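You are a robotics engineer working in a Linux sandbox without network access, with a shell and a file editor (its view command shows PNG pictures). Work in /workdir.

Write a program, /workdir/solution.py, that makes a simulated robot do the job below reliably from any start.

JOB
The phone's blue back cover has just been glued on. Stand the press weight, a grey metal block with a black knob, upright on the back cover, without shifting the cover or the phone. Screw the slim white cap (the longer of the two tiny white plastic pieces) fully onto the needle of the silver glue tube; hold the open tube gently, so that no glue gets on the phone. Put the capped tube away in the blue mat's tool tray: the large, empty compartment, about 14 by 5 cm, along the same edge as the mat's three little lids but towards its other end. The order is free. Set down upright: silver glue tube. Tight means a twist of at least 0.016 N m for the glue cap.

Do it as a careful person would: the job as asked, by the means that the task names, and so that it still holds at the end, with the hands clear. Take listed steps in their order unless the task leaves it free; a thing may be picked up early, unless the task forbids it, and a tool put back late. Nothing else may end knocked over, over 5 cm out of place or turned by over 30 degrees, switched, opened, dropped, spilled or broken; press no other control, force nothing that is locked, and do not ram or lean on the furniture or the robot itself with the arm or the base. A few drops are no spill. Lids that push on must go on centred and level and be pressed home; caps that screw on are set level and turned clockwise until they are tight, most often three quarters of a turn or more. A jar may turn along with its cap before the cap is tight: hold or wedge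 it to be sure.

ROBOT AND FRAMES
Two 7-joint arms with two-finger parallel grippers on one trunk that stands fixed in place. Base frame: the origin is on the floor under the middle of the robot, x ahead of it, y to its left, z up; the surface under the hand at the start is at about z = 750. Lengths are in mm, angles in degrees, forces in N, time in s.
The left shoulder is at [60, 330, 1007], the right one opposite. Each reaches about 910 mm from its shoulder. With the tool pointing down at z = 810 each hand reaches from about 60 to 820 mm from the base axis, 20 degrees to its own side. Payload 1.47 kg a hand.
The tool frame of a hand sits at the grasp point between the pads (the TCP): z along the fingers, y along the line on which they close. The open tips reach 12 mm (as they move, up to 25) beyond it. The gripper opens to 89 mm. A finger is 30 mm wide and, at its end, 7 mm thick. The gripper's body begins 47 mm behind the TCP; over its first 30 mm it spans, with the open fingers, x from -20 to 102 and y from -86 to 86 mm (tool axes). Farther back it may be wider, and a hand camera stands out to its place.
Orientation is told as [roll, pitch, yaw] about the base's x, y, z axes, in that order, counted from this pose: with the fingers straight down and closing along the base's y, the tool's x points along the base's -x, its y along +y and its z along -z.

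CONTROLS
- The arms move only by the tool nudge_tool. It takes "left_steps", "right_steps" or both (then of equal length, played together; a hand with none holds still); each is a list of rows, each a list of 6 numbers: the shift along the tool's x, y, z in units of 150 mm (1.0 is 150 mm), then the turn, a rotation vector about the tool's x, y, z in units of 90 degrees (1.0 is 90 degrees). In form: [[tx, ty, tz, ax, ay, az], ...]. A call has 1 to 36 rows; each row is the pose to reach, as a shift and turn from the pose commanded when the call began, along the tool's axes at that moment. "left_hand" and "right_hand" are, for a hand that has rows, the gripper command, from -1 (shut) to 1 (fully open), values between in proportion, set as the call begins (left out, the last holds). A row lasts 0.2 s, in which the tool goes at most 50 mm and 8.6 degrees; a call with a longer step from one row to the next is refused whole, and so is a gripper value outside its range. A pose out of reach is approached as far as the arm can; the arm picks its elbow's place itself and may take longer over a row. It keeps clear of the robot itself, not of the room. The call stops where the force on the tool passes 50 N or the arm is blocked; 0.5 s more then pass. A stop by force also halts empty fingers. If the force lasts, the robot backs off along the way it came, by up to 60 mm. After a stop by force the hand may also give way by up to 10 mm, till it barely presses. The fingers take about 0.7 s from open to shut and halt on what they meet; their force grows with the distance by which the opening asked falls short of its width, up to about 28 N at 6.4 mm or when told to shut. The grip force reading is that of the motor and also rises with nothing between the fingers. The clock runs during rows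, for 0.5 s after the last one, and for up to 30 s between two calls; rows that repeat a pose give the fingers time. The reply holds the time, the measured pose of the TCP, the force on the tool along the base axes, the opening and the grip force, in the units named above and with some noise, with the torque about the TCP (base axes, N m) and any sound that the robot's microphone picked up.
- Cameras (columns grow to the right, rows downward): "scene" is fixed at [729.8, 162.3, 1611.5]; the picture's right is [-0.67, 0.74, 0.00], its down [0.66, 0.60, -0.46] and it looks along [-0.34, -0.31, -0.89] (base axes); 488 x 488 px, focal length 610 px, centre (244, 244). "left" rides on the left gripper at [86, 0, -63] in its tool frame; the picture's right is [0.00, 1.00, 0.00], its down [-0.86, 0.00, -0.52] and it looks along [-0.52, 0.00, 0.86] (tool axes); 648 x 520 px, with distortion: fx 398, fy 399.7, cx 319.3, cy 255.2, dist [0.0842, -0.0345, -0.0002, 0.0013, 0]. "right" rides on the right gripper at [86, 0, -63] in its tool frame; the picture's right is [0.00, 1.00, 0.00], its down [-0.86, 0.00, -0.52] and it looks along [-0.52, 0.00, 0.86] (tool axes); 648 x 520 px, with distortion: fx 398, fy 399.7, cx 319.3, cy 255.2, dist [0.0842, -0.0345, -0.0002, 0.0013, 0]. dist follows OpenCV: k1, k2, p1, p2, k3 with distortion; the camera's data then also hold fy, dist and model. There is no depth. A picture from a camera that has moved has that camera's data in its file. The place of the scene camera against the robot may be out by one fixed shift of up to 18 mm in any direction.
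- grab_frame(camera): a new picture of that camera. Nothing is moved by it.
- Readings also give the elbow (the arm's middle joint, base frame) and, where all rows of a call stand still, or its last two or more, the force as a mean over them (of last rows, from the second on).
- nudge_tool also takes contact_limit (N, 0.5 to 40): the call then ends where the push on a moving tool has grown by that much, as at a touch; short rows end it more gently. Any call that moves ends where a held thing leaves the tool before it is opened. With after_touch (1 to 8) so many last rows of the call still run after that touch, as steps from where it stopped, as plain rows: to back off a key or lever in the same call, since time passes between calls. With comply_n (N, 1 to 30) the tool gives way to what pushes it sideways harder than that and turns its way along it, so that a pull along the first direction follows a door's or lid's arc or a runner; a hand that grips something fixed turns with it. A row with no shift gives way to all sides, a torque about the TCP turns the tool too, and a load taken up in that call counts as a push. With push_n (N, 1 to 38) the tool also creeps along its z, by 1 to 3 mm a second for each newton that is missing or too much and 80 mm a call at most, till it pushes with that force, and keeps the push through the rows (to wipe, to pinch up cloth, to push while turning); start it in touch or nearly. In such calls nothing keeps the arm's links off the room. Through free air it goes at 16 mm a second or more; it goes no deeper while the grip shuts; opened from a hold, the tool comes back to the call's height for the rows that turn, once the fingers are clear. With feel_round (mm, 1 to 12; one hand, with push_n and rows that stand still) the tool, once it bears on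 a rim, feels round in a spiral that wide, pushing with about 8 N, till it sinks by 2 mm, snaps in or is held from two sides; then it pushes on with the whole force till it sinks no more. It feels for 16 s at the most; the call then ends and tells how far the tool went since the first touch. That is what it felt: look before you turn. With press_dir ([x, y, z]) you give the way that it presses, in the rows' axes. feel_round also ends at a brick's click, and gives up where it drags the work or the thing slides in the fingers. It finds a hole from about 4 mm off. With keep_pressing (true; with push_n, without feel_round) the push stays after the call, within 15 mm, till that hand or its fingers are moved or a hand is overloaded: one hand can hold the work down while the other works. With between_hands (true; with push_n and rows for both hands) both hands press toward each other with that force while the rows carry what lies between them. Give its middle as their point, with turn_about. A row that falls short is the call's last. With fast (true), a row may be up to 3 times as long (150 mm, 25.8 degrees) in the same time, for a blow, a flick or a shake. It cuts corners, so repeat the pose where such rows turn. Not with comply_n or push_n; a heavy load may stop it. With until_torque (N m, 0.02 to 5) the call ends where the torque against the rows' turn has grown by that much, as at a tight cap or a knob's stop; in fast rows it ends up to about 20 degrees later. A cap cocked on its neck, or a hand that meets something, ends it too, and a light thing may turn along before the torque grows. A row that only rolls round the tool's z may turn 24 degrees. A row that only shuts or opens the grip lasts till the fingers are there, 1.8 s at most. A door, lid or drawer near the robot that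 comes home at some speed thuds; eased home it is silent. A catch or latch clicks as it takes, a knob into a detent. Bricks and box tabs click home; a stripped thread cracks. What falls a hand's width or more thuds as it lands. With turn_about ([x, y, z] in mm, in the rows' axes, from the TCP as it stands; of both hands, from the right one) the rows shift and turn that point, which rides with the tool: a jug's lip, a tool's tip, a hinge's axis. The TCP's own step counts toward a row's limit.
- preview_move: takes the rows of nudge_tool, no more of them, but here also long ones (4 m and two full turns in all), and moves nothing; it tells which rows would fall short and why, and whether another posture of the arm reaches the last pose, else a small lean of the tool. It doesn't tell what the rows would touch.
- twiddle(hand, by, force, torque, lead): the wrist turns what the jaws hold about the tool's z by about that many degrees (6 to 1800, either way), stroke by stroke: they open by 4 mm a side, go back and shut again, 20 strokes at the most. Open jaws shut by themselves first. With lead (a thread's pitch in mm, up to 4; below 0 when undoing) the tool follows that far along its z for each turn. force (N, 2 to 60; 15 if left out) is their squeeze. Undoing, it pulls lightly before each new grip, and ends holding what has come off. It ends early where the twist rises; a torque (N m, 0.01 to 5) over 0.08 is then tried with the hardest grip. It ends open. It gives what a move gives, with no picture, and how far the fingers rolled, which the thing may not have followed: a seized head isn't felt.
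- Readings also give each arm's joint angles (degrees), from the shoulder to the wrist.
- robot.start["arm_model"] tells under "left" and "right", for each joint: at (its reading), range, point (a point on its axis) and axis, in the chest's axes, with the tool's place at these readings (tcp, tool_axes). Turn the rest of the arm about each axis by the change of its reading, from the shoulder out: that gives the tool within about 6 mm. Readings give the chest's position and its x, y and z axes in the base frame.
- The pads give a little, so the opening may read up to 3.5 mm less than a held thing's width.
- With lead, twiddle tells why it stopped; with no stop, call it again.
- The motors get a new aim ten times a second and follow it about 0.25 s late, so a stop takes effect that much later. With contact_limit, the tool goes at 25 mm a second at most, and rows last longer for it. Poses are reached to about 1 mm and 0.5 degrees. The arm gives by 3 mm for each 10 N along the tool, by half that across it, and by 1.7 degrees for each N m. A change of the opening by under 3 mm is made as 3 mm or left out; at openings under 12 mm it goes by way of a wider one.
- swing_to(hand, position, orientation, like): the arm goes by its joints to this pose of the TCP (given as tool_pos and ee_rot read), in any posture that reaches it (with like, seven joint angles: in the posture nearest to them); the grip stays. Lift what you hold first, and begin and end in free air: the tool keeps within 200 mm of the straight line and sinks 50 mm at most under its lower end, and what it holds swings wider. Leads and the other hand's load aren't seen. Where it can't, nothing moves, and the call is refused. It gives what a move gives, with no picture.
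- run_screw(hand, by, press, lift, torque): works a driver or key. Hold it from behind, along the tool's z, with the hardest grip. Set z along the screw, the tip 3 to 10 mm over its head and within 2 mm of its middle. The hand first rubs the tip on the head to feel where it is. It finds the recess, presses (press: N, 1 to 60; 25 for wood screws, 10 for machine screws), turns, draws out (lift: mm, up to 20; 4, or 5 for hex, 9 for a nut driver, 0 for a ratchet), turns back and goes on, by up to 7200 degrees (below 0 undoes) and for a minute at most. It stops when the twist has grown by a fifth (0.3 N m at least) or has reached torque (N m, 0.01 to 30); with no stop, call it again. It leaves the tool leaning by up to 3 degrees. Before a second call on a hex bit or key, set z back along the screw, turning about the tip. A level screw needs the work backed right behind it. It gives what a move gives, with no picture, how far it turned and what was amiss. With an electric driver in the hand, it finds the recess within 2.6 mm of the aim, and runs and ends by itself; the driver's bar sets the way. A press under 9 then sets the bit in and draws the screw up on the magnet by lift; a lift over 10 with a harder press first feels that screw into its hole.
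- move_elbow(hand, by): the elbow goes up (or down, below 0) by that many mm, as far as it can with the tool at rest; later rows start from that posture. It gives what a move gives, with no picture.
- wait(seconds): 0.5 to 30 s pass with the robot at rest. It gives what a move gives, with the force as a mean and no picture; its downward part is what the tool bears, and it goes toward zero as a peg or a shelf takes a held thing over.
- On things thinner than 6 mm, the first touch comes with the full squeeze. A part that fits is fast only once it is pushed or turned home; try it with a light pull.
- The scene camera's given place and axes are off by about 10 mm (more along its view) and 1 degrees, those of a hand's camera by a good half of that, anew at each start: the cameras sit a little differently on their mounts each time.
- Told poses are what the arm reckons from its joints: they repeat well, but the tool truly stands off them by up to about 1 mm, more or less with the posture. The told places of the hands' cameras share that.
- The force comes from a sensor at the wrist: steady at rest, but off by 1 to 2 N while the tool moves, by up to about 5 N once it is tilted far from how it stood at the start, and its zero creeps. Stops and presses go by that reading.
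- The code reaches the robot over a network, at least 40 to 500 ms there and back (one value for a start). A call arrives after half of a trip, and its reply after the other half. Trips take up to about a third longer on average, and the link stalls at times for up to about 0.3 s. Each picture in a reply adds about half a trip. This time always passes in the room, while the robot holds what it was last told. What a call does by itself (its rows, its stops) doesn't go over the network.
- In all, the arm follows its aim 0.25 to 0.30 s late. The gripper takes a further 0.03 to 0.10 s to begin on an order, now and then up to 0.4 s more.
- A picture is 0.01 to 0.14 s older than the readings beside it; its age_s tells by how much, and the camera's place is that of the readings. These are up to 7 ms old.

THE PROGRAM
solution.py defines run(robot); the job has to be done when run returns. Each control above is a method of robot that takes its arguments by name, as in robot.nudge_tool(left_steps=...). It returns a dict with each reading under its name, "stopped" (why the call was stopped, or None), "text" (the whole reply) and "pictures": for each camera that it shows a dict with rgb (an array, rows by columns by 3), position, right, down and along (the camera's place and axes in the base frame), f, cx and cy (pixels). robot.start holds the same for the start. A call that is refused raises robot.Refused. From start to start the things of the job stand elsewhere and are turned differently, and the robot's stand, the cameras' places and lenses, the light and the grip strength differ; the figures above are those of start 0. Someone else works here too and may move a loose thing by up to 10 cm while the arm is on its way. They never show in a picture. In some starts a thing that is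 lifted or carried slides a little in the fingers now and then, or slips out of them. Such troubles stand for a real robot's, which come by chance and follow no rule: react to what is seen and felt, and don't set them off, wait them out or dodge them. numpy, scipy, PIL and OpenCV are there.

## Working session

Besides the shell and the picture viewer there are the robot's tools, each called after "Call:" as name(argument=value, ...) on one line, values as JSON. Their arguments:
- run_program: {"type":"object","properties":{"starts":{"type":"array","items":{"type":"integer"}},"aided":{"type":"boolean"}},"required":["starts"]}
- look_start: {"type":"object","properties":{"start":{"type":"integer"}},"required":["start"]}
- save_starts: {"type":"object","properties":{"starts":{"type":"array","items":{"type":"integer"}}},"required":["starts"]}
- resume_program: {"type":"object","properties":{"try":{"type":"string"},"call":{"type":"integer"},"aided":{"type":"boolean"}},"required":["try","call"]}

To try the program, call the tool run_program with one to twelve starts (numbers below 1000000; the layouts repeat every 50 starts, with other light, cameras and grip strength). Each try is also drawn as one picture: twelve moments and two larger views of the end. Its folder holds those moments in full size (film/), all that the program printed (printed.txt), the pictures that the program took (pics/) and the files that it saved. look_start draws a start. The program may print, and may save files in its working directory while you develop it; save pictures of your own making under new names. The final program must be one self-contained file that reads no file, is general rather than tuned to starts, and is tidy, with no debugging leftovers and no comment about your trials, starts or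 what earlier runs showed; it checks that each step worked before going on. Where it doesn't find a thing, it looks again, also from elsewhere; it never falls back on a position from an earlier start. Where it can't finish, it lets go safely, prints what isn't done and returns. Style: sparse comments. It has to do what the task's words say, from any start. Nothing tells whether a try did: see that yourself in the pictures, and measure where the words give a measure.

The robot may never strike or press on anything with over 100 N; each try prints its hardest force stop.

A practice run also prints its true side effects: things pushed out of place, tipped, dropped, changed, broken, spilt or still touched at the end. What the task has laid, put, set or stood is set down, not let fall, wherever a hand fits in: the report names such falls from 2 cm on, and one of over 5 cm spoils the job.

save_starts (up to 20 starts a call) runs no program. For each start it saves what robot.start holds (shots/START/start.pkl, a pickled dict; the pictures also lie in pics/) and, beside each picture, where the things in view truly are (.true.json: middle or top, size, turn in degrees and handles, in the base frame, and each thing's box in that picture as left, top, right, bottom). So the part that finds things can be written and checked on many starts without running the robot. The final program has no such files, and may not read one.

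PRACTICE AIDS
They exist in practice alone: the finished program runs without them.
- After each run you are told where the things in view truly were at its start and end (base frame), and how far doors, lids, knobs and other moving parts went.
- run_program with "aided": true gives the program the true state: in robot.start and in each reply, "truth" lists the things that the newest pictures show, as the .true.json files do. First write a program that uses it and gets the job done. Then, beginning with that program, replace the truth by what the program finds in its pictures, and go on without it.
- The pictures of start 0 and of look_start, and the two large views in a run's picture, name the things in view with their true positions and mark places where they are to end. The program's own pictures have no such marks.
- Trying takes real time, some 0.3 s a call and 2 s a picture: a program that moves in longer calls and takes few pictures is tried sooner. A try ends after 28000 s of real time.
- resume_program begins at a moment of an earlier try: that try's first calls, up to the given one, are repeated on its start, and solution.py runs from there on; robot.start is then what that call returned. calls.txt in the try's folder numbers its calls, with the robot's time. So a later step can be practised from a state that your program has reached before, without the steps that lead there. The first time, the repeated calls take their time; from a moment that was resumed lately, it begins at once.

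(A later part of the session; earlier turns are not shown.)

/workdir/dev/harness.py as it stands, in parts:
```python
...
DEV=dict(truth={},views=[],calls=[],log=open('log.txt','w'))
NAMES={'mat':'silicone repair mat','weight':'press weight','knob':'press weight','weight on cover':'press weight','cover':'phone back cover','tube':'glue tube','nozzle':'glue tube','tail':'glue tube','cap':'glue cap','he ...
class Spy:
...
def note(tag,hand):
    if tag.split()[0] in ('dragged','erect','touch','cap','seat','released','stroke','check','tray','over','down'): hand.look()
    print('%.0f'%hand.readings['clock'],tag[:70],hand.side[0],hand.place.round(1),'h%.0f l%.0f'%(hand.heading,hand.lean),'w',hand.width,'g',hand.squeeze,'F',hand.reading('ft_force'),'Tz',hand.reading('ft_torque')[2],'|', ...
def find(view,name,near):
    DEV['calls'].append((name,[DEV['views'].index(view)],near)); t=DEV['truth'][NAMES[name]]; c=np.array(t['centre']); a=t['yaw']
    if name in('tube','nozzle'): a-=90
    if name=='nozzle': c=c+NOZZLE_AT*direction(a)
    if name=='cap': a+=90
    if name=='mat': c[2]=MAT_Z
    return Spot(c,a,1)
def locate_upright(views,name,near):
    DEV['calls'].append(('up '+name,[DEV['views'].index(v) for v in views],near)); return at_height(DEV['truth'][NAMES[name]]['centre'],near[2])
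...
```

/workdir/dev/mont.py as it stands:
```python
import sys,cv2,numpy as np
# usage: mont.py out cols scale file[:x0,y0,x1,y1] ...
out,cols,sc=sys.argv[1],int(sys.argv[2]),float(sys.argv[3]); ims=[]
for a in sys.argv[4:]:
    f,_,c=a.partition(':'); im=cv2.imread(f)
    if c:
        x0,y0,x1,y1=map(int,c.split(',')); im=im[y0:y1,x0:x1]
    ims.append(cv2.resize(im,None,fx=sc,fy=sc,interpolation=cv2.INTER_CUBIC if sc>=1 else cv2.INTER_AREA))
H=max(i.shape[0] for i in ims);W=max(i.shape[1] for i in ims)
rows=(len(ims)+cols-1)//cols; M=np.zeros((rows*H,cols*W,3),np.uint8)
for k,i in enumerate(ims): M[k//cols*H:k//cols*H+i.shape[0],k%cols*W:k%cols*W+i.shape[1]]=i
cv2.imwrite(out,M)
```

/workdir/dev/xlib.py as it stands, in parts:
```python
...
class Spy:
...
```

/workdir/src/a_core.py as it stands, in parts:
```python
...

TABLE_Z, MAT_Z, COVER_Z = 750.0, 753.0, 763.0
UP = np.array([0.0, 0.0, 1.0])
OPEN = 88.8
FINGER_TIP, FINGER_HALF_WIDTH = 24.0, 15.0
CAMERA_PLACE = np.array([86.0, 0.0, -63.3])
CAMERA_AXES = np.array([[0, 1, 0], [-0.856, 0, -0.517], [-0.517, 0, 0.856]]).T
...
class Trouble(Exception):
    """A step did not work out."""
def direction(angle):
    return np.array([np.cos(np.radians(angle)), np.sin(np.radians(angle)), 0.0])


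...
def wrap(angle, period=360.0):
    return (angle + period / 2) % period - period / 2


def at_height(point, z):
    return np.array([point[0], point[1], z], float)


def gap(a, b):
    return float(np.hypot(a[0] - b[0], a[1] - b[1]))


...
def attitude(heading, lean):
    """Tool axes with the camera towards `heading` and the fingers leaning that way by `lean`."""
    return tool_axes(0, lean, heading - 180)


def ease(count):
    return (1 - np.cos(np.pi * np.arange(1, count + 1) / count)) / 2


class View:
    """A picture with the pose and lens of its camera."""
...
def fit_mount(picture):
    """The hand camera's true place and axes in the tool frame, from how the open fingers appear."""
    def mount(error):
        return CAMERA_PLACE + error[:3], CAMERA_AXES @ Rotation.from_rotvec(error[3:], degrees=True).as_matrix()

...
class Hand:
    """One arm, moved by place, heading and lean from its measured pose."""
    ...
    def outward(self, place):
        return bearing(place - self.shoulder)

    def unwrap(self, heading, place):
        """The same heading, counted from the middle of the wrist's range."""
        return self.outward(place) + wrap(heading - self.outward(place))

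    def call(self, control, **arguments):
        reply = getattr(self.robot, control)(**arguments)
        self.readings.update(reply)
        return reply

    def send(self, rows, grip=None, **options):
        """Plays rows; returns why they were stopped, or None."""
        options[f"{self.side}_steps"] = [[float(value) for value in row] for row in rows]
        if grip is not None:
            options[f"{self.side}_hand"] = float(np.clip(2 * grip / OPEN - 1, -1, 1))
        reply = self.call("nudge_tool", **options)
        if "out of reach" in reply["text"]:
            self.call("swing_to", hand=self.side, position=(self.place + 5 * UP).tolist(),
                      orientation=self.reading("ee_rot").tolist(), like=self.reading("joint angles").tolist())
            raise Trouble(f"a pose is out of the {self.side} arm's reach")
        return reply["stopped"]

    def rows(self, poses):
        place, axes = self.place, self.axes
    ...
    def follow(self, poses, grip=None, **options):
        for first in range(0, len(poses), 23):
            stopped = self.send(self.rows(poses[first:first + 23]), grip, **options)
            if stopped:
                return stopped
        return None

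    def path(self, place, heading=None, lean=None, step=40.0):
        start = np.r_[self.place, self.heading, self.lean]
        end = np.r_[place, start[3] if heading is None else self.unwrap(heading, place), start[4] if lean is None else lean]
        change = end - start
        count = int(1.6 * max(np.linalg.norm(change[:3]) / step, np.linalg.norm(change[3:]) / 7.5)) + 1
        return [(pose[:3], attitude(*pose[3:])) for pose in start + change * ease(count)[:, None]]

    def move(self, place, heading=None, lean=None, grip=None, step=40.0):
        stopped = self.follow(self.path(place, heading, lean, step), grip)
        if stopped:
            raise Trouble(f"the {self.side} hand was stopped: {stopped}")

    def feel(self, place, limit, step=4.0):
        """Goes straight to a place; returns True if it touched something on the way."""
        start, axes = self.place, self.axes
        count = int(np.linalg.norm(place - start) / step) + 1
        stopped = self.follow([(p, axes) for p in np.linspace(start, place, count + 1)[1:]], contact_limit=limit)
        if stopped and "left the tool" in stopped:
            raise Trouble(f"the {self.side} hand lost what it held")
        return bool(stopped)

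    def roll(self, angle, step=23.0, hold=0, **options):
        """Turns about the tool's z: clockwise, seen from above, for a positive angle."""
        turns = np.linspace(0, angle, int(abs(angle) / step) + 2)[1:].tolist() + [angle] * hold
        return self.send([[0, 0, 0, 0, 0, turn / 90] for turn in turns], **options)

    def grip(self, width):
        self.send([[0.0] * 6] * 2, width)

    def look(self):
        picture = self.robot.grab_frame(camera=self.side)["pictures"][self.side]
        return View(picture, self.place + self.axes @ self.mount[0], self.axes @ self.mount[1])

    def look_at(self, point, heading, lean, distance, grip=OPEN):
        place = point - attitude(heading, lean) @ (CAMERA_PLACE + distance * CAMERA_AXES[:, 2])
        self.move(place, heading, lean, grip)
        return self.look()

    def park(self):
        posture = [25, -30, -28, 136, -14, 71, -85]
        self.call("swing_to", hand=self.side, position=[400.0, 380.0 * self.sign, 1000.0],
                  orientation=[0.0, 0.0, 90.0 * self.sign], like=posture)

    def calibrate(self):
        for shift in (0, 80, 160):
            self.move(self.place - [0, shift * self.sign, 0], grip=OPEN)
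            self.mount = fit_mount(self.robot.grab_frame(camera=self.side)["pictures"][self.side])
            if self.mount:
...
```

```bash
cd /workdir; python3 - <<'EOF'
import re
s=open('src/a_core.py').read()
old=s[s.index("    def move(self, place, heading=None"):]
new='''    def move(self, place, heading=None, lean=None, grip=None, step=40.0):
        stopped = self.follow(self.path(place, heading, lean, step), grip)
        if stopped:
            raise Trouble(f"the {self.side} hand was stopped: {stopped}")

    def travel(self, place, heading, lean, grip=None):
        """Goes up, across at a height that clears everything, and down."""
        height = max(place[2], CLEAR_Z)
        if self.place[2] < CLEAR_Z - 5:
            self.move(at_height(self.place, CLEAR_Z))
        self.move(at_height(place, height), heading, lean, grip)
        if place[2] < height:
            self.move(place)

    def feel(self, place, limit, step=4.0):
        """Goes straight to a place; returns True if it touched something on the way."""
        start, axes = self.place, self.axes
        count = int(np.linalg.norm(place - start) / step) + 1
        stopped = self.follow([(p, axes) for p in np.linspace(start, place, count + 1)[1:]], contact_limit=limit)
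        return bool(stopped)

    def roll(self, angle, step=23.0, hold=0, **options):
        """Turns about the tool's z: clockwise, seen from above, for a positive angle."""
        turns = np.linspace(0, angle, int(abs(angle) / step) + 2)[1:].tolist() + [angle] * hold
        return self.send([[0, 0, 0, 0, 0, turn / 90] for turn in turns], **options)

    def grip(self, width):
        self.send([[0.0] * 6] * 2, width)

    def picture(self):
        return self.robot.grab_frame(camera=self.side)["pictures"][self.side]

    def look(self):
        return View(self.picture(), self.place + self.axes @ self.mount[0], self.axes @ self.mount[1])

    def viewpoint(self, point, heading, lean, distance):
        return point - attitude(heading, lean) @ (CAMERA_PLACE + distance * CAMERA_AXES[:, 2])

    def look_at(self, point, heading, lean, distance):
        self.travel(self.viewpoint(point, heading, lean, distance), heading, lean, OPEN)
        return self.look()

    def park(self):
        home = np.array([400.0, 380.0 * self.sign, 1000.0])
        if self.mount is None:
            self.call("swing_to", hand=self.side, position=home.tolist(), orientation=[0.0, 0.0, 90.0 * self.sign],
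                      like=[25, -30, -28, 136, -14, 71, -85])
        elif np.linalg.norm(self.place - home) > 10:
            self.travel(home, -90 * self.sign, 0, OPEN)

    def calibrate(self, backdrop):
        """Finds how the camera sits on the hand, with the fingers seen against a bright backdrop."""
        for shift in ([0, 0, 0], [-40, 30, 20], [30, -40, -20], [70, 0, 30]):
            self.travel(at_height(backdrop, CLEAR_Z + 20) + shift, 0, 50, OPEN)
            self.mount = fit_mount(self.picture())
            if self.mount:
                return
        raise Trouble(f"the {self.side} camera does not show the fingers clearly")
'''
s=s.replace(old,new)
s=s.replace("TABLE_Z, MAT_Z, COVER_Z = 750.0, 753.0, 763.0","TABLE_Z, MAT_Z, COVER_Z, CLEAR_Z = 750.0, 753.0, 763.0, 920.0")
s=s.replace('''            raise Trouble(f"a pose is out of the {self.side} arm's reach")
''','''            raise Trouble(f"a pose is out of the {self.side} arm's reach")
        if "left the tool" in (reply["stopped"] or ""):
            raise Trouble(f"the {self.side} hand lost what it held")
''')
open('src/a_core.py','w').write(s)
EOF
cat > src/c_job.py <<'EOF'


# Places on the mat, from its middle: along its length towards the tray's end, and across towards the tray's edge.
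TRAY = (106.0, 112.0)
WORK_SPOTS = [(145.0, -20.0), (145.0, 10.0), (145.0, 35.0), (145.0, -50.0)]
LOOKOUTS = [(0.0, -25.0), (60.0, 240.0), (-250.0, 50.0), (250.0, 50.0), (-200.0, 240.0)]

TUBE_LENGTH, TUBE_RADIUS, NOZZLE_AT = 106.0, 13.2, 37.0
CAP_LENGTH, CAP_RADIUS = 26.0, 4.3
CAP_SEAT = 86.0
KNOB_Z = 46.0


def fingers_below(lean):
    """How far the fingers' lowest corner lies under the TCP."""
    return FINGER_TIP * np.cos(np.radians(lean)) + FINGER_HALF_WIDTH * abs(np.sin(np.radians(lean)))


def require(found, complaint):
    if found is None or found is False or found is np.False_:
        raise Trouble(complaint)
    return found


class Job:
    def __init__(self, robot):
        self.robot = robot
        readings = dict(robot.start)
        self.left, self.right = Hand(robot, "left", readings), Hand(robot, "right", readings)
        self.stand = None
        self.capped = self.tight = self.weighted = self.stowed = False
        self.seen = {}

    def scene(self):
        return View(self.robot.grab_frame(camera="scene")["pictures"]["scene"])

    def on_mat(self, along, across):
        return self.mat.place + along * direction(self.mat.angle) + across * direction(self.mat.angle + 90)

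    def survey(self):
        for hand in (self.left, self.right):
            hand.park()
        self.mat = find(self.scene(), "mat", None)
        self.left.calibrate(self.on_mat(0, 70))
        self.left.park()
        self.right.calibrate(self.on_mat(0, 70))
        view = self.right.look_at(self.on_mat(*LOOKOUTS[0]), 0, 31, 430)
        self.mat = find(view, "mat", None)
        for name in ("cover", "tube", "cap"):
            self.seen[name] = find(view, name, None)
        self.seen["weight"] = find(self.right.look_at(self.on_mat(*LOOKOUTS[1]), 0, 45, 430), "weight", None)

    def stand_tube(self):
        hand = self.right
        lean = -12
        for _ in range(4):
            tube = self.seen["tube"]
            tube = self.seen["tube"] = find(hand.look_at(tube.place, tube.angle, 25, 200), "tube", tube.place)
            along = direction(tube.angle)
            grasp = at_height(tube.place + 20 * along, MAT_Z + fingers_below(lean) + 1.5)
            hand.move(grasp + 40 * UP, tube.angle, lean, grip=46)
            nozzle = tube.place + NOZZLE_AT * along
            if gap(find(hand.look(), "nozzle", nozzle).place, nozzle) > 4:
                continue
            hand.feel(grasp, 3)
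            if gap(find(hand.look(), "nozzle", nozzle).place, nozzle) < 4:
                break
            hand.move(grasp + 50 * UP)
        width = 29.5
        for _ in range(4):
            hand.grip(width)
            note("squeezed", hand)
            if 4.5 < hand.squeeze < 9:
                break
            width += np.clip((hand.squeeze - 6.5) / 3, -1.5, 1.5)
            hand.grip(38)
        tail = tube.place - TUBE_LENGTH / 2 * along
        held = hand.axes.T @ (tail - hand.place)
        spot = min((self.on_mat(*s) for s in WORK_SPOTS), key=lambda p: abs(p[0] - 490))
        start, heading = hand.heading, hand.unwrap(self.mat.angle + 180, spot)
        poses = [(hand.place + lift * UP, hand.axes) for lift in (2, 6)]
        for tilt in 90 * ease(20):
            share = 1 - np.cos(np.radians(tilt))
            axes = attitude(start + share * (heading - start), tilt + lean)
            poses.append((at_height(tail + share * (spot - tail), MAT_Z + 6 + TUBE_RADIUS * (1 - share)) - axes @ held, axes))
        note("erect " + str(hand.follow(poses)), hand)
        note("touch %s" % hand.feel(hand.place - 16 * UP, 1.0, 1.2), hand)
        hand.grip(55)
        hand.move(hand.place - 80 * direction(heading) + 14 * UP, heading, 75, step=20)
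        self.stand = locate_upright([hand.look()], "nozzle", spot)

    def fetch_cap(self):
        hand = self.left
        for _ in range(4):
            cap = self.seen["cap"]
            cap = self.seen["cap"] = find(hand.look_at(cap.place, cap.angle, 31, 190), "cap", cap.place)
            grasp = at_height(cap.place - 13 * direction(cap.angle), MAT_Z + fingers_below(45))
            hand.move(grasp + 25 * UP, cap.angle, 45, grip=22)
            cap = self.seen["cap"] = find(hand.look(), "cap", cap.place)
            if gap(cap.place - 13 * direction(cap.angle), grasp) > 5:
                continue
            grasp = at_height(cap.place - 13 * direction(cap.angle), grasp[2])
            hand.move(grasp + 4 * UP, cap.angle, step=8)
            note("mat %s" % hand.feel(grasp - 5.5 * UP, 1.0, 0.8), hand)
            hand.move(hand.place + 0.8 * UP)
            if gap(find(hand.look(), "cap", cap.place).place, cap.place) < 4:
                break
            hand.move(grasp + 40 * UP)
        hand.grip(0)
        self.mouth = hand.axes.T @ (at_height(cap.place, hand.place[2] - fingers_below(45) - 0.6 + CAP_RADIUS)
                                    + CAP_LENGTH / 2 * direction(cap.angle) - hand.place)
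        hand.move(hand.place + 35 * UP, step=15)
        note("cap lifted", hand)

    def cap_tube(self):
        self.fetch_cap()
        hand = self.left
        heading = self.mat.angle - 90
        tip = at_height(self.stand, MAT_Z + TUBE_LENGTH)
        hover = tip - attitude(heading, -45) @ self.mouth
        hand.move(at_height(hand.place, 900), lean=10)
        hand.move(hover + 40 * UP + [0, 60, 0], heading, -45)
        hand.move(hover + 12 * UP)
        for _ in range(3):
            views = [hand.look(), self.right.look()]
            self.stand = locate_upright(views, "nozzle", self.stand)
            mouth = locate_upright(views, "held cap", hand.place + hand.axes @ self.mouth)
            off = at_height(self.stand - mouth, 0)
            note("off %s model %s" % (off.round(1), (hand.place + hand.axes @ self.mouth - mouth).round(1)), hand)
            hand.move(hand.place + off)
            if np.linalg.norm(off) < 1.1:
                break
        top = hand.place
        note("enter %s" % hand.feel(top - 27 * UP, 1.0, 3), hand)
        note("seat %s" % hand.feel(top - 38 * UP, 1.2, 0.8), hand)
        self.right.look()
        hand.grip(26)
        note("released", hand)
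        hand.move(hand.place + 25 * direction(heading) + 45 * UP, step=15)
        hand.move(at_height(hand.place + [0, 150, 0], 980), lean=0)
        hand.park()
        self.stand = locate_upright([self.right.look()], "capped", self.stand)
        self.capped = True

    def grasp_cap(self, heading):
        hand = self.right
        top = MAT_Z + CAP_SEAT + CAP_LENGTH
        hand.travel(at_height(self.stand, top + 55), heading - 90, 0, OPEN)
        views = [hand.look()]
        hand.roll(-90)
        views.append(hand.look())
        self.stand = locate_upright(views, "capped", self.stand)
        hand.move(at_height(self.stand, top + 32), lean=0, grip=24)
        hand.feel(at_height(self.stand, top + 8), 1.0)
        locate_upright([hand.look()], "capped", self.stand)
        hand.grip(0)

    def tighten(self):
        hand = self.right
        top = MAT_Z + CAP_SEAT + CAP_LENGTH
        first = hand.outward(self.stand) + 150
        self.grasp_cap(first)
        turned = 0
        for stroke in range(4):
            before = hand.heading
            stopped = hand.roll(300, 12, push_n=6, until_torque=0.03)
            turned += before - hand.heading
            note("stroke %d %s" % (turned, stopped), hand)
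            if stopped:
                for k in range(3):
                    hand.roll(8, 4, hold=4, push_n=6, keep_pressing=True)
                    note("check", hand)
                hand.grip(22)
                note("check open", hand)
                break
            hand.grip(22)
            note("open", hand)
            hand.move(at_height(hand.place, top + 7))
            hand.roll(hand.heading - first)
            hand.grip(0)
        hand.move(at_height(hand.place, CLEAR_Z), step=15)
        self.stand = locate_upright([hand.look()], "capped", self.stand)
        self.tight = True

    def place_weight(self):
        cover = self.seen["cover"] = find(self.right.look_at(self.seen["cover"].place, 0, 31, 280), "cover", self.seen["cover"].place)
        weight = self.seen["weight"]
        hand = min((self.left, self.right), key=lambda h: gap(h.shoulder, weight.place))
        if hand is self.left:
            self.right.park()
        for _ in range(4):
            weight = self.seen["weight"]
            heading = hand.outward(weight.place)
            lean = float(np.clip(30 + (gap(hand.shoulder, weight.place) - 770) / 4, 30, 60))
            offset = attitude(heading, lean) @ [0, 0, 15]
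            hand.travel(at_height(weight.place, TABLE_Z + KNOB_Z + 85) - offset, heading, lean, grip=OPEN)
            seen = find(hand.look(), "weight", weight.place)
            grasp = at_height(seen.place, TABLE_Z + KNOB_Z) - offset
            hand.move(grasp + 35 * UP, grip=50)
            weight = self.seen["weight"] = find(hand.look(), "weight", seen.place)
            if gap(weight.place, seen.place) > 6:
                continue
            grasp = at_height(weight.place, TABLE_Z + KNOB_Z) - offset
            hand.feel(grasp, 4)
            if gap(find(hand.look(), "knob", seen.place).place, seen.place) < 6:
                break
            hand.move(grasp + 50 * UP)
        hand.grip(0)
        note("knob", hand)
        hand.move(grasp + 35 * UP, step=10)
        note("lifted", hand)
        end = heading + wrap(cover.angle - weight.angle, 180)
        over = at_height(cover.place, COVER_Z + KNOB_Z + 12) - attitude(end, lean) @ [0, 0, 15]
        side = direction(cover.angle + 90)
        side = side * np.sign(side @ (weight.place - cover.place))
        hand.move(at_height(over + 110 * side, hand.place[2]), end, step=30)
        hand.move(over, step=20)
        note("over", hand)
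        hand.move(over - 7 * UP)
        note("down %s" % hand.feel(over - 20 * UP, 2.5, 0.8), hand)
        hand.move(hand.place - 2 * UP)
        note("down more", hand)
        hand.grip(50)
        hand.move(hand.place + 70 * UP, step=15)
        find(hand.look(), "weight on cover", cover.place)
        if hand is self.left:
            hand.park()
        self.weighted = True

    def stow(self):
        hand = self.right
        tray = self.on_mat(*TRAY)
        self.grasp_cap(hand.outward(self.stand) + 45)
        hand.move(hand.place + 22 * UP, step=8)
        note("tube lifted", hand)
        tail = find(hand.look(), "tail", hand.place)
        turn = wrap(self.mat.angle - tail.angle, 180)
        heading = min((hand.heading + turn + k for k in (-180, 0, 180)), key=lambda h: abs(h - hand.outward(tray)))
        hand.move(at_height(tray, hand.place[2]), heading, step=25)
        hand.look()
        hand.move(hand.place - 15 * UP, step=8)
        note("tray %s" % hand.feel(hand.place - 16 * UP, 1.0, 0.8), hand)
        hand.grip(30)
        hand.move(hand.place + 50 * UP, step=12)
        self.stand = locate_upright([hand.look()], "capped", tray)
        hand.look_at(self.on_mat(*LOOKOUTS[0]), 0, 31, 430)
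        hand.park()
        self.stowed = True

    def next_step(self):
        for done, step in ((self.stand is not None, self.stand_tube), (self.capped, self.cap_tube), (self.tight, self.tighten),
                           (self.weighted, self.place_weight), (self.stowed, self.stow)):
            if not done:
                return step


def run(robot):
    job = Job(robot)
    job.survey()
    for _ in range(9):
        step = job.next_step()
        if step is None:
            return
        try:
            step()
        except Trouble as trouble:
            note("TROUBLE %s" % trouble, job.right)
            print(trouble)
            for hand in (job.left, job.right):
                if hand.place[2] < 905 and (hand is job.left or step != job.cap_tube):
                    hand.grip(50)
                    hand.move(at_height(hand.place, CLEAR_Z))
            job.left.park()
            if step != job.cap_tube:
                job.right.look_at(job.on_mat(*LOOKOUTS[0]), 0, 31, 430)
            if DEV['truth']['glue tube']['tilt'] > 20:
                job.stand = None
EOF
python3 - <<'EOF'
s=open('/workdir/dev/harness.py').read()
s=s.replace("'mat':'silicone repair mat'","'mat':'mat tool tray'")
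s=s.replace("c=np.array(t['centre']); a=t['yaw']","c=np.array(t.get('centre',t.get('top'))); a=t['yaw']")
s=s.replace("if name=='mat': c[2]=MAT_Z","if name=='mat': c=c+[-112,106,0]")
s=s.replace("def find(view,name,near):\n","def find(view,name,near):\n    if NAMES[name] not in DEV['truth'] and name=='mat': DEV['truth'][NAMES[name]]=dict(top=np.array(DEV['truth']['phone back cover']['centre'])+[138,-162,-9],yaw=-90)\n")
s=s.replace("tag[:70]","tag[:50]").replace("'dragged','erect','touch','cap','seat','released','stroke','check','tray','over','down'","'erect','touch','cap','seat','released','stroke','tray','over'")
open('/workdir/dev/harness.py','w').write(s)
EOF
cat src/a_core.py src/c_job.py dev/harness.py > solution.py; python3 -c "import ast;ast.parse(open('/workdir/solution.py').read())"
```

```text
(no output)
```

Call:
run_program(starts=[13], aided=true)

```text
start 13: the program ran to its end; ended at 193 s after 122 calls; force stops 0; side effects: none; picture: runs/030_start13/film.png
truly, at the start (base frame, mm): press weight middle [754.0, -25.0, 776.0], turned 96.0 degrees; phone back cover middle [384.0, 25.0, 762.0], turned -90.0 degrees; glue tube middle [401.0, -112.0, 766.0], turned 171.0 degrees; mat tool tray top [522.0, -137.0, 753.0], turned -90.0 degrees; precision screwdriver middle [420.0, -297.0, 757.0], turned 81.0 degrees; screwdriver swivel cap middle [355.0, -286.0, 759.0], turned to 0.0 degrees (shut 0.0, open 360.0); silicone repair mat middle [410.0, -31.0, 754.0], turned -90.0 degrees; sensor ribbon middle [362.0, -18.0, 762.0]; glue cap middle [383.0, 139.0, 757.0], turned -175.0 degrees; opened phone middle [384.0, 25.0, 757.0], turned -83.0 degrees; metal opening pick middle [485.0, 105.0, 755.0], turned -90.0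 degrees; dispensing tip middle [493.0, 151.0, 756.0], turned -144.0 degrees; steel parts dish middle [635.0, -285.0, 758.0], turned -90.0 degrees; middle mat lid middle [535.0, 116.0, 759.0], turned to -0.0 degrees (shut 0.0, open 150.0); right mat lid middle [535.0, 74.0, 759.0], turned to -0.0 degrees (shut 0.0, open 150.0); yellow spudger middle [540.0, 3.0, 757.0], turned -90.0 degrees
truly, at the end (base frame, mm): press weight middle [384.0, 25.0, 788.0], turned 90.0 degrees; phone back cover middle [384.0, 25.0, 762.0], turned -90.0 degrees; glue tube middle [426.0, -219.0, 762.0], turned 160.0 degrees; mat tool tray top [523.0, -137.0, 753.0], turned -90.0 degrees; paste jar lid middle [323.0, 300.0, 769.0], turned -90.0 degrees; precision screwdriver middle [420.0, -297.0, 757.0], turned 81.0 degrees; glue cap middle [411.0, -259.0, 771.0], turned -107.0 degrees; screwdriver swivel cap middle [355.0, -286.0, 759.0], turned to 0.0 degrees (shut 0.0, open 360.0); solder paste jar middle [323.0, 300.0, 760.0], turned -90.0 degrees; battery charger middle [433.0, -497.0, 758.0], turned -90.0 degrees; stained wipe middle [358.0, 271.0, 754.0], its own corners [[363.0, 239.0, 750.0], [357.0, 232.0, 751.0], [350.0, 239.0, 752.0], [350.0, 248.0, 753.0]], 31% lying open; glue stripper motor middle [551.0, 366.0, 774.0], turned 22.0 degrees; charger switch middle [406.0, -549.0, 769.0], slid to 0.0 (shut 0.0, open 10.0); circuit board holder middle [489.0, 275.0, 760.0], turned -102.0 degrees; temperature dial middle [327.0, 584.0, 801.0], turned to 0.0 degrees (shut 0.0, open 240.0); stripper rod middle [578.0, 299.0, 773.0], turned to 0.0 degrees (shut 0.0, open 360.0)
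truly, parts that move: screwdriver swivel cap turns from 0 (shut) to 360 (open) degrees: 0 at the start, 0 to 0 on the way, 0 at the end; middle mat lid turns from 0 (shut) to 150 (open) degrees: -0 at the start, -0 to -0 on the way, -0 at the end; right mat lid turns from 0 (shut) to 150 (open) degrees: -0 at the start, -0 to -0 on the way, -0 at the end; stripper switch slides from 0 (shut) to 8 (open) mm: 0 at the start, 0 to 0 on the way, 0 at the end; holder thumb screw turns from 0 (shut) to 360 (open) degrees: 0 at the start, 0 to 0 on the way, 0 at the end; holder backstop slides from 0 (shut) to 20 (open) mm: 0 at the start, 0 to 0 on the way, 0 at the end; sprung holder jaw slides from 0 (shut) to 24 (open) mm: -0 at the start, -0 to -0 on the way, -0 at the end; temperature dial turns from 0 (shut) to 240 (open) degrees: 0 at the start, 0 to 0 on the way, 0 at the end
```

```bash
cd /workdir; cat runs/030_start13/log.txt
```

```text
37 squeezed r [404.1 -93.  780.9] h81 l-12 w 31.6 g 4.7 F [-0.2 -0.3  0.8] Tz -0.01 | [402, -112, 766] y171 t90 [383, 139, 757] y-175 t92
42 erect None r [ 444.5 -190.6  831.2] h90 l78 w 31.2 g 3.8 F [ 0.   0.1 -0.3] Tz 0.02 | [445, -176, 809] y-180 t1 [383, 139, 757] y-175 t92
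44 touch True r [ 444.5 -191.1  827.7] h90 l78 w 31.2 g 3.5 F [ 0.  -0.1  0.7] Tz 0.0 | [445, -177, 806] y-180 t1 [383, 139, 757] y-175 t92
56 mat True l [382.  152.7 781.2] h-85 l45 w 21.4 g 0.1 F [0.8 0.2 0.2] Tz -0.06 | [445, -175, 806] y-180 t0 [383, 139, 757] y-175 t92
60 cap lifted l [380.9 152.1 816.6] h-85 l45 w 8.2 g 27.8 F [0.6 0.2 0.1] Tz -0.07 | [445, -175, 806] y-180 t0 [383, 138, 792] y-176 t93
69 off [-1.  0.  0.] model [-0.7 -0.1  0. ] l [ 421.3 -175.   897.4] h-180 l-46 w 8.2 g 27.6 F [ 0.4  0.1 -0.1] Tz -0.03 | [445, -175, 806] y-180 t0 [446, -175, 885] y90 t4
73 enter False l [ 420.7 -173.9  869.4] h-180 l-46 w 8.2 g 28.5 F [ 0.7 -0.1  0. ] Tz -0.01 | [445, -175, 806] y180 t0 [445, -175, 857] y90 t4
76 seat True l [ 420.6 -174.6  865.3] h-180 l-46 w 8.2 g 27.9 F [ 0.5 -0.1  0.3] Tz 0.0 | [443, -175, 807] y178 t3 [445, -175, 853] y90 t3
77 released l [ 420.6 -174.6  865.3] h-180 l-46 w 26.5 g 0.0 F [ 0.4 -0.2 -0.1] Tz 0.0 | [440, -175, 806] y178 t0 [440, -175, 852] y90 t0
105 stroke 299 None r [ 440.8 -173.7  872.2] h-128 l0 w 8.6 g 28.2 F [-0.3 -0.6  5.3] Tz -0.01 | [441, -174, 806] y177 t0 [441, -174, 851] y150 t0
106 open r [ 440.7 -173.8  872.3] h-128 l0 w 21.4 g 0.0 F [ 0.  -0.2  0.2] Tz -0.01 | [441, -174, 806] y177 t0 [441, -174, 851] y150 t0
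118 stroke 540 stopped in row 23 (right hand): the tor r [ 441.4 -175.1  867.7] h-68 l0 w 9.0 g 27.7 F [-0.1 -0.3  0.7] Tz -0.01 | [442, -174, 806] y178 t0 [442, -174, 850] y-88 t0
120 check r [ 441.8 -173.8  867.4] h-76 l0 w 9.0 g 27.7 F [-1.9 -0.2  5.6] Tz 0.0 | [442, -173, 806] y173 t0 [442, -173, 850] y-96 t0
122 check r [ 442.1 -173.7  867.2] h-84 l-0 w 9.0 g 27.9 F [-1.3  0.4  5.4] Tz 0.01 | [443, -172, 806] y166 t2 [443, -173, 850] y-104 t1
124 check r [ 442.6 -173.   867.2] h-92 l0 w 9.0 g 28.0 F [-1.7  0.8  7. ] Tz 0.01 | [444, -171, 805] y160 t2 [443, -172, 850] y-110 t1
125 check open r [ 441.5 -174.6  863.5] h-92 l0 w 21.4 g 0.0 F [ 0.1 -0.1  0.2] Tz 0.0 | [426, -219, 762] y160 t78 [411, -259, 771] y-108 t78
142 knob r [747.3 -27.6 809.1] h24 l30 w 23.8 g 27.4 F [ 0.3 -0.7  0.3] Tz 0.01 | [754, -25, 776] y96 t0 [384, 25, 762] y-90 t1
144 lifted r [747.3 -28.1 843.6] h24 l30 w 23.8 g 28.2 F [ 0.  -0.4 -7. ] Tz 0.03 | [754, -26, 811] y96 t0 [384, 25, 762] y-90 t1
150 over r [376.6  22.5 833.8] h18 l30 w 23.8 g 27.5 F [ 0.  -0.1 -6.9] Tz 0.01 | [384, 25, 801] y90 t0 [384, 25, 762] y-90 t1
154 down True r [377.1  22.8 822. ] h18 l30 w 23.8 g 28.0 F [-0.1 -0.3 -6.6] Tz 0.03 | [384, 25, 789] y90 t0 [384, 25, 762] y-90 t1
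155 down more r [377.3  23.2 822. ] h18 l30 w 23.8 g 28.3 F [ 0.4 -0.2 -2.9] Tz 0.04 | [384, 25, 789] y90 t0 [384, 25, 762] y-90 t1
171 tube lifted r [ 411.3 -258.6  895.2] h57 l0 w 0.0 g 22.5 F [ 0.1 -0.1  0.2] Tz -0.01 | [426, -219, 762] y160 t78 [411, -259, 771] y-107 t78
181 tray False r [ 522.6 -137.9  863.3] h-13 l-0 w 0.0 g 22.9 F [0.  0.  0.3] Tz 0.0 | [426, -219, 762] y160 t78 [411, -259, 771] y-107 t78
```

```bash
cd /workdir; awk '$2>108 && $2<122' runs/030_start13/calls.txt; cat > dev/g4.py <<'EOF'
def run(robot):
    robot=Spy(robot); rd=dict(robot.start); hand=Hand(robot,'right',rd); hand.mount=(CAMERA_PLACE,CAMERA_AXES)
    N=('glue tube','glue cap')
    hand.call('wait',seconds=1); note('start',hand,*N)
    p0=hand.place
    for push in (6,10,14,18):
        for k in range(2):
            s=hand.roll(10,2,hold=3,push_n=push); note('push %d %s'%(push,s),hand,*N)
        hand.move(p0+6*UP,lean=0); hand.call('wait',seconds=1); note('lifted',hand,*N)
        hand.move(p0)
EOF
cat src/a_core.py dev/xlib.py dev/g4.py > solution.py
```

```text
70 110.7 s nudge_tool
71 112.1 s nudge_tool
72 117.5 s nudge_tool
73 117.6 s grab_frame
74 119.7 s nudge_tool
75 121.7 s nudge_tool
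```

Call:
resume_program(try="030_start13", call=72, aided=true)

```text
start 13: the program ran to its end; ended at 153 s after 34 calls; force stops 0; side effects: glue tube/cap is still touched; picture: runs/031_start13/film.png
truly, at the start (base frame, mm): press weight middle [754.0, -25.0, 776.0], turned 96.0 degrees; phone back cover middle [384.0, 25.0, 762.0], turned -90.0 degrees; glue tube middle [401.0, -112.0, 766.0], turned 171.0 degrees; mat tool tray top [522.0, -137.0, 753.0], turned -90.0 degrees; precision screwdriver middle [420.0, -297.0, 757.0], turned 81.0 degrees; screwdriver swivel cap middle [355.0, -286.0, 759.0], turned to 0.0 degrees (shut 0.0, open 360.0); silicone repair mat middle [410.0, -31.0, 754.0], turned -90.0 degrees; sensor ribbon middle [362.0, -18.0, 762.0]; glue cap middle [383.0, 139.0, 757.0], turned -175.0 degrees; opened phone middle [384.0, 25.0, 757.0], turned -83.0 degrees; metal opening pick middle [485.0, 105.0, 755.0], turned -90.0 degrees; dispensing tip middle [493.0, 151.0, 756.0], turned -144.0 degrees; steel parts dish middle [635.0, -285.0, 758.0], turned -90.0 degrees; middle mat lid middle [535.0, 116.0, 759.0], turned to -0.0 degrees (shut 0.0, open 150.0); right mat lid middle [535.0, 74.0, 759.0], turned to -0.0 degrees (shut 0.0, open 150.0); yellow spudger middle [540.0, 3.0, 757.0], turned -90.0 degrees
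truly, at the end (base frame, mm): press weight middle [754.0, -25.0, 776.0], turned 96.0 degrees; phone back cover middle [384.0, 25.0, 762.0], turned -90.0 degrees; glue tube middle [444.0, -174.0, 806.0], turned 125.0 degrees; mat tool tray top [523.0, -137.0, 753.0], turned -90.0 degrees; glue cap middle [442.0, -175.0, 850.0], turned -145.0 degrees; precision screwdriver middle [420.0, -297.0, 757.0], turned 81.0 degrees; screwdriver swivel cap middle [355.0, -286.0, 759.0], turned to 0.0 degrees (shut 0.0, open 360.0); silicone repair mat middle [410.0, -31.0, 754.0], turned -90.0 degrees; sensor ribbon middle [362.0, -18.0, 762.0]; plastic pry card middle [534.0, 3.0, 753.0], turned -90.0 degrees; yellow spudger middle [540.0, 3.0, 757.0], turned -90.0 degrees; opened phone middle [384.0, 25.0, 757.0], turned -83.0 degrees; stripper switch middle [538.0, 399.0, 801.0], slid to 0.0 (shut 0.0, open 8.0); steel parts dish middle [635.0, -285.0, 758.0], turned -90.0 degrees; holder thumb screw middle [446.0, 282.0, 772.0], turned to 0.0 degrees (shut 0.0, open 360.0); paste jar lid middle [323.0, 300.0, 769.0], turned -90.0 degrees
truly, parts that move: screwdriver swivel cap turns from 0 (shut) to 360 (open) degrees: 0 at the start, 0 to 0 on the way, 0 at the end; middle mat lid turns from 0 (shut) to 150 (open) degrees: -0 at the start, -0 to -0 on the way, -0 at the end; right mat lid turns from 0 (shut) to 150 (open) degrees: -0 at the start, -0 to -0 on the way, -0 at the end; stripper switch slides from 0 (shut) to 8 (open) mm: 0 at the start, 0 to 0 on the way, 0 at the end; holder thumb screw turns from 0 (shut) to 360 (open) degrees: 0 at the start, 0 to 0 on the way, 0 at the end; holder backstop slides from 0 (shut) to 20 (open) mm: 0 at the start, 0 to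 0 on the way, 0 at the end; sprung holder jaw slides from 0 (shut) to 24 (open) mm: -0 at the start, -0 to -0 on the way, -0 at the end; temperature dial turns from 0 (shut) to 240 (open) degrees: 0 at the start, 0 to 0 on the way, 0 at the end
```

```bash
cd /workdir; cat runs/031_start13/log.txt; rm -f pics/m.png; python3 dev/mont.py pics/m.png 4 1 $(ls runs/031_start13/pics/*right.png | tail -12 | sed 's/$/:170,220,480,520/') 2>&1 | tail -1
```

```text
119 start r [ 441.4 -174.9  867.7] h-68 l0 w 9.0 g 27.5 F [ 0.  -0.3  0.2] Tz 0.0 | [442, -174, 806] y178 t0 [442, -174, 850] y-88 t0
122 push 6 None r [ 442.2 -173.8  867.7] h-78 l0 w 9.0 g 27.9 F [-1.8  0.1  5.7] Tz 0.0 | [443, -172, 806] y171 t1 [443, -173, 850] y-98 t0
124 push 6 None r [ 442.  -173.4  867.5] h-88 l-0 w 9.0 g 27.9 F [-0.2  0.4  4.6] Tz 0.01 | [443, -171, 805] y162 t2 [443, -172, 850] y-107 t1
127 lifted r [ 440.6 -175.9  870.1] h-88 l1 w 9.0 g 27.8 F [ 0.1  0.  -0.4] Tz -0.01 | [441, -175, 808] y162 t0 [441, -175, 853] y-107 t0
130 push 10 None r [ 443.1 -173.8  867.2] h-98 l0 w 9.0 g 28.0 F [-1.8  0.6  8.6] Tz 0.01 | [444, -172, 805] y153 t1 [444, -173, 850] y-117 t1
133 push 10 None r [ 443.4 -173.9  866.9] h-108 l-0 w 9.0 g 27.7 F [-1.4  0.  10.2] Tz 0.02 | [445, -171, 805] y148 t2 [445, -173, 850] y-122 t2
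136 lifted r [ 439.3 -175.8  868. ] h-108 l1 w 9.0 g 28.2 F [0.2 0.  0. ] Tz -0.01 | [440, -174, 807] y147 t2 [440, -175, 851] y-122 t2
139 push 14 None r [ 444.  -172.5  866.9] h-118 l0 w 8.6 g 27.8 F [-3.5  0.7 14.2] Tz 0.0 | [445, -171, 805] y142 t1 [445, -172, 850] y-127 t1
141 push 14 None r [ 444.4 -172.9  866.7] h-128 l-0 w 8.6 g 27.5 F [-2.2  0.7 13.6] Tz 0.03 | [446, -171, 805] y139 t2 [446, -172, 850] y-131 t2
144 lifted r [ 439.4 -177.1  866.7] h-128 l0 w 8.6 g 28.3 F [1.2 0.4 2.8] Tz -0.01 | [442, -174, 805] y138 t3 [441, -176, 850] y-131 t1
147 push 18 None r [ 443.4 -172.   866.5] h-138 l0 w 8.2 g 27.8 F [-3.3  0.9 18.4] Tz 0.07 | [445, -171, 806] y133 t0 [445, -171, 850] y-138 t0
150 push 18 None r [ 443.8 -171.9  866.3] h-148 l-0 w 8.6 g 27.9 F [-2.6  2.2 17.7] Tz 0.07 | [446, -171, 805] y125 t1 [446, -171, 850] y-145 t1
152 lifted r [ 439.5 -176.3  866.3] h-148 l0 w 8.6 g 27.8 F [0.4 1.8 5. ] Tz 0.03 | [443, -174, 805] y125 t5 [441, -176, 849] y-145 t2
```

View /workdir/pics/m.png

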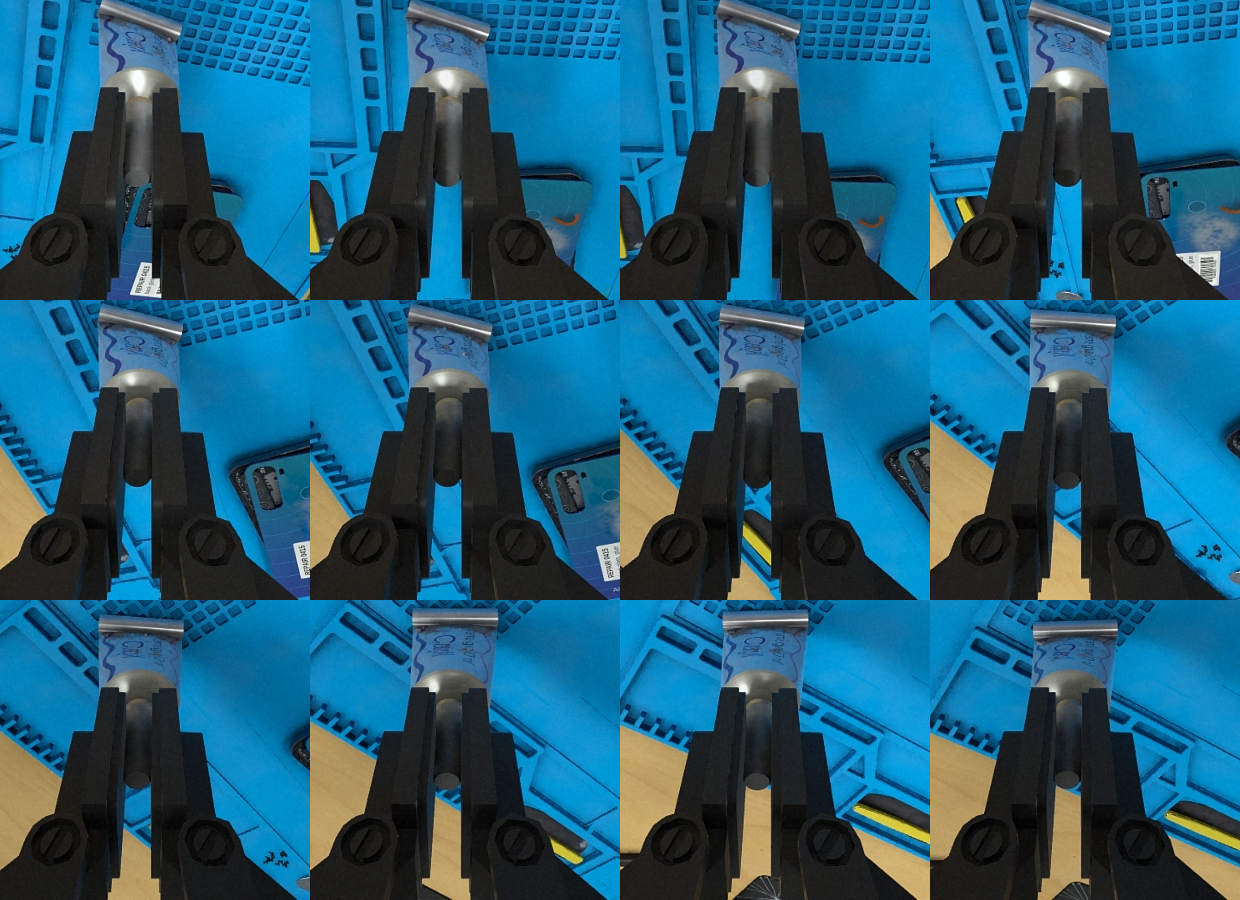

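```bash
cd /workdir; python3 - <<'EOF'
s=open('src/c_job.py').read()
a=s.index("    def grasp_cap("); b=s.index("    def place_weight(")
s=s[:a]+s[b:]
a=s.index("    def stow("); b=s.index("    def next_step(")
s=s[:a]+'''    def tighten(self):
        hand = self.right
        top = MAT_Z + CAP_SEAT + CAP_LENGTH
        first = hand.outward(self.stand) + 140
        hand.travel(at_height(self.stand, top + 55), first - 90, 0, OPEN)
        views = [hand.look()]
        hand.roll(-90)
        views.append(hand.look())
        self.stand = locate_upright(views, "capped", self.stand)
        hand.move(at_height(self.stand, top + 32), lean=0, grip=24)
        hand.feel(at_height(self.stand, top + 8), 1.0)
        locate_upright([hand.look()], "capped", self.stand)
        last = 120 + wrap(first - self.crimp - 120, 180)
        for stroke in range(5):
            hand.grip(0)
            before = hand.heading
            ahead = THREAD - last - self.turned
            stopped = hand.roll(min(ahead, 200) if ahead > 20 else 280, 12, push_n=6, until_torque=0.03)
            self.turned += before - hand.heading
            note("stroke %d %s" % (self.turned, stopped), hand)
            if stopped:
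                hand.roll(8, 4, push_n=6)
                note("check", hand)
                break
            hand.grip(22)
            note("open", hand)
            hand.move(at_height(self.stand, top + 7), lean=0)
            hand.roll(hand.heading - first)

    def stow(self):
        hand = self.right
        tray = self.on_mat(*TRAY)
        self.tighten()
        hand.move(hand.place + 24 * UP, step=8)
        note("tube lifted", hand)
        turn = wrap(self.mat.angle - self.crimp + 8, 180)
        heading = min((hand.heading + turn + k for k in (-180, 0, 180)), key=lambda h: abs(h - hand.outward(tray)))
        hand.move(at_height(tray, hand.place[2]), heading, 0, step=25)
        hand.look()
        hand.move(hand.place - 12 * UP, step=8)
        note("tray %s" % hand.feel(hand.place - 20 * UP, 1.0, 0.8), hand)
        hand.grip(30)
        hand.move(hand.place + 50 * UP, step=12)
        self.stand = locate_upright([hand.look()], "capped", tray)
        note("stowed", hand)
        hand.look_at(self.on_mat(*LOOKOUTS[0]), 0, 31, 430)
        hand.park()
        self.stowed = True

'''+s[b:]
s=s.replace("(self.capped, self.cap_tube), (self.tight, self.tighten),","(self.capped, self.cap_tube),")
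s=s.replace("KNOB_Z = 46.0","KNOB_Z = 46.0\nTHREAD = 540.0")
s=s.replace("        self.seen = {}","        self.seen = {}\n        self.turned = 0")
s=s.replace('''        self.stand = locate_upright([hand.look()], "nozzle", spot)''','''        self.stand = locate_upright([hand.look()], "nozzle", spot)
        self.crimp = heading - 90''')
s=s.replace("if 4.5 < hand.squeeze < 9:","if 5.2 < hand.squeeze < 9.5:").replace("(hand.squeeze - 6.5) / 3","(hand.squeeze - 7) / 3").replace("width = 29.5","width = 29.3")
s=s.replace("heading, -45)","heading, -48)")
open('src/c_job.py','w').write(s)
EOF
cat src/a_core.py src/c_job.py dev/harness.py > solution.py; python3 -c "import ast;ast.parse(open('/workdir/solution.py').read())"
```

```text
(no output)
```

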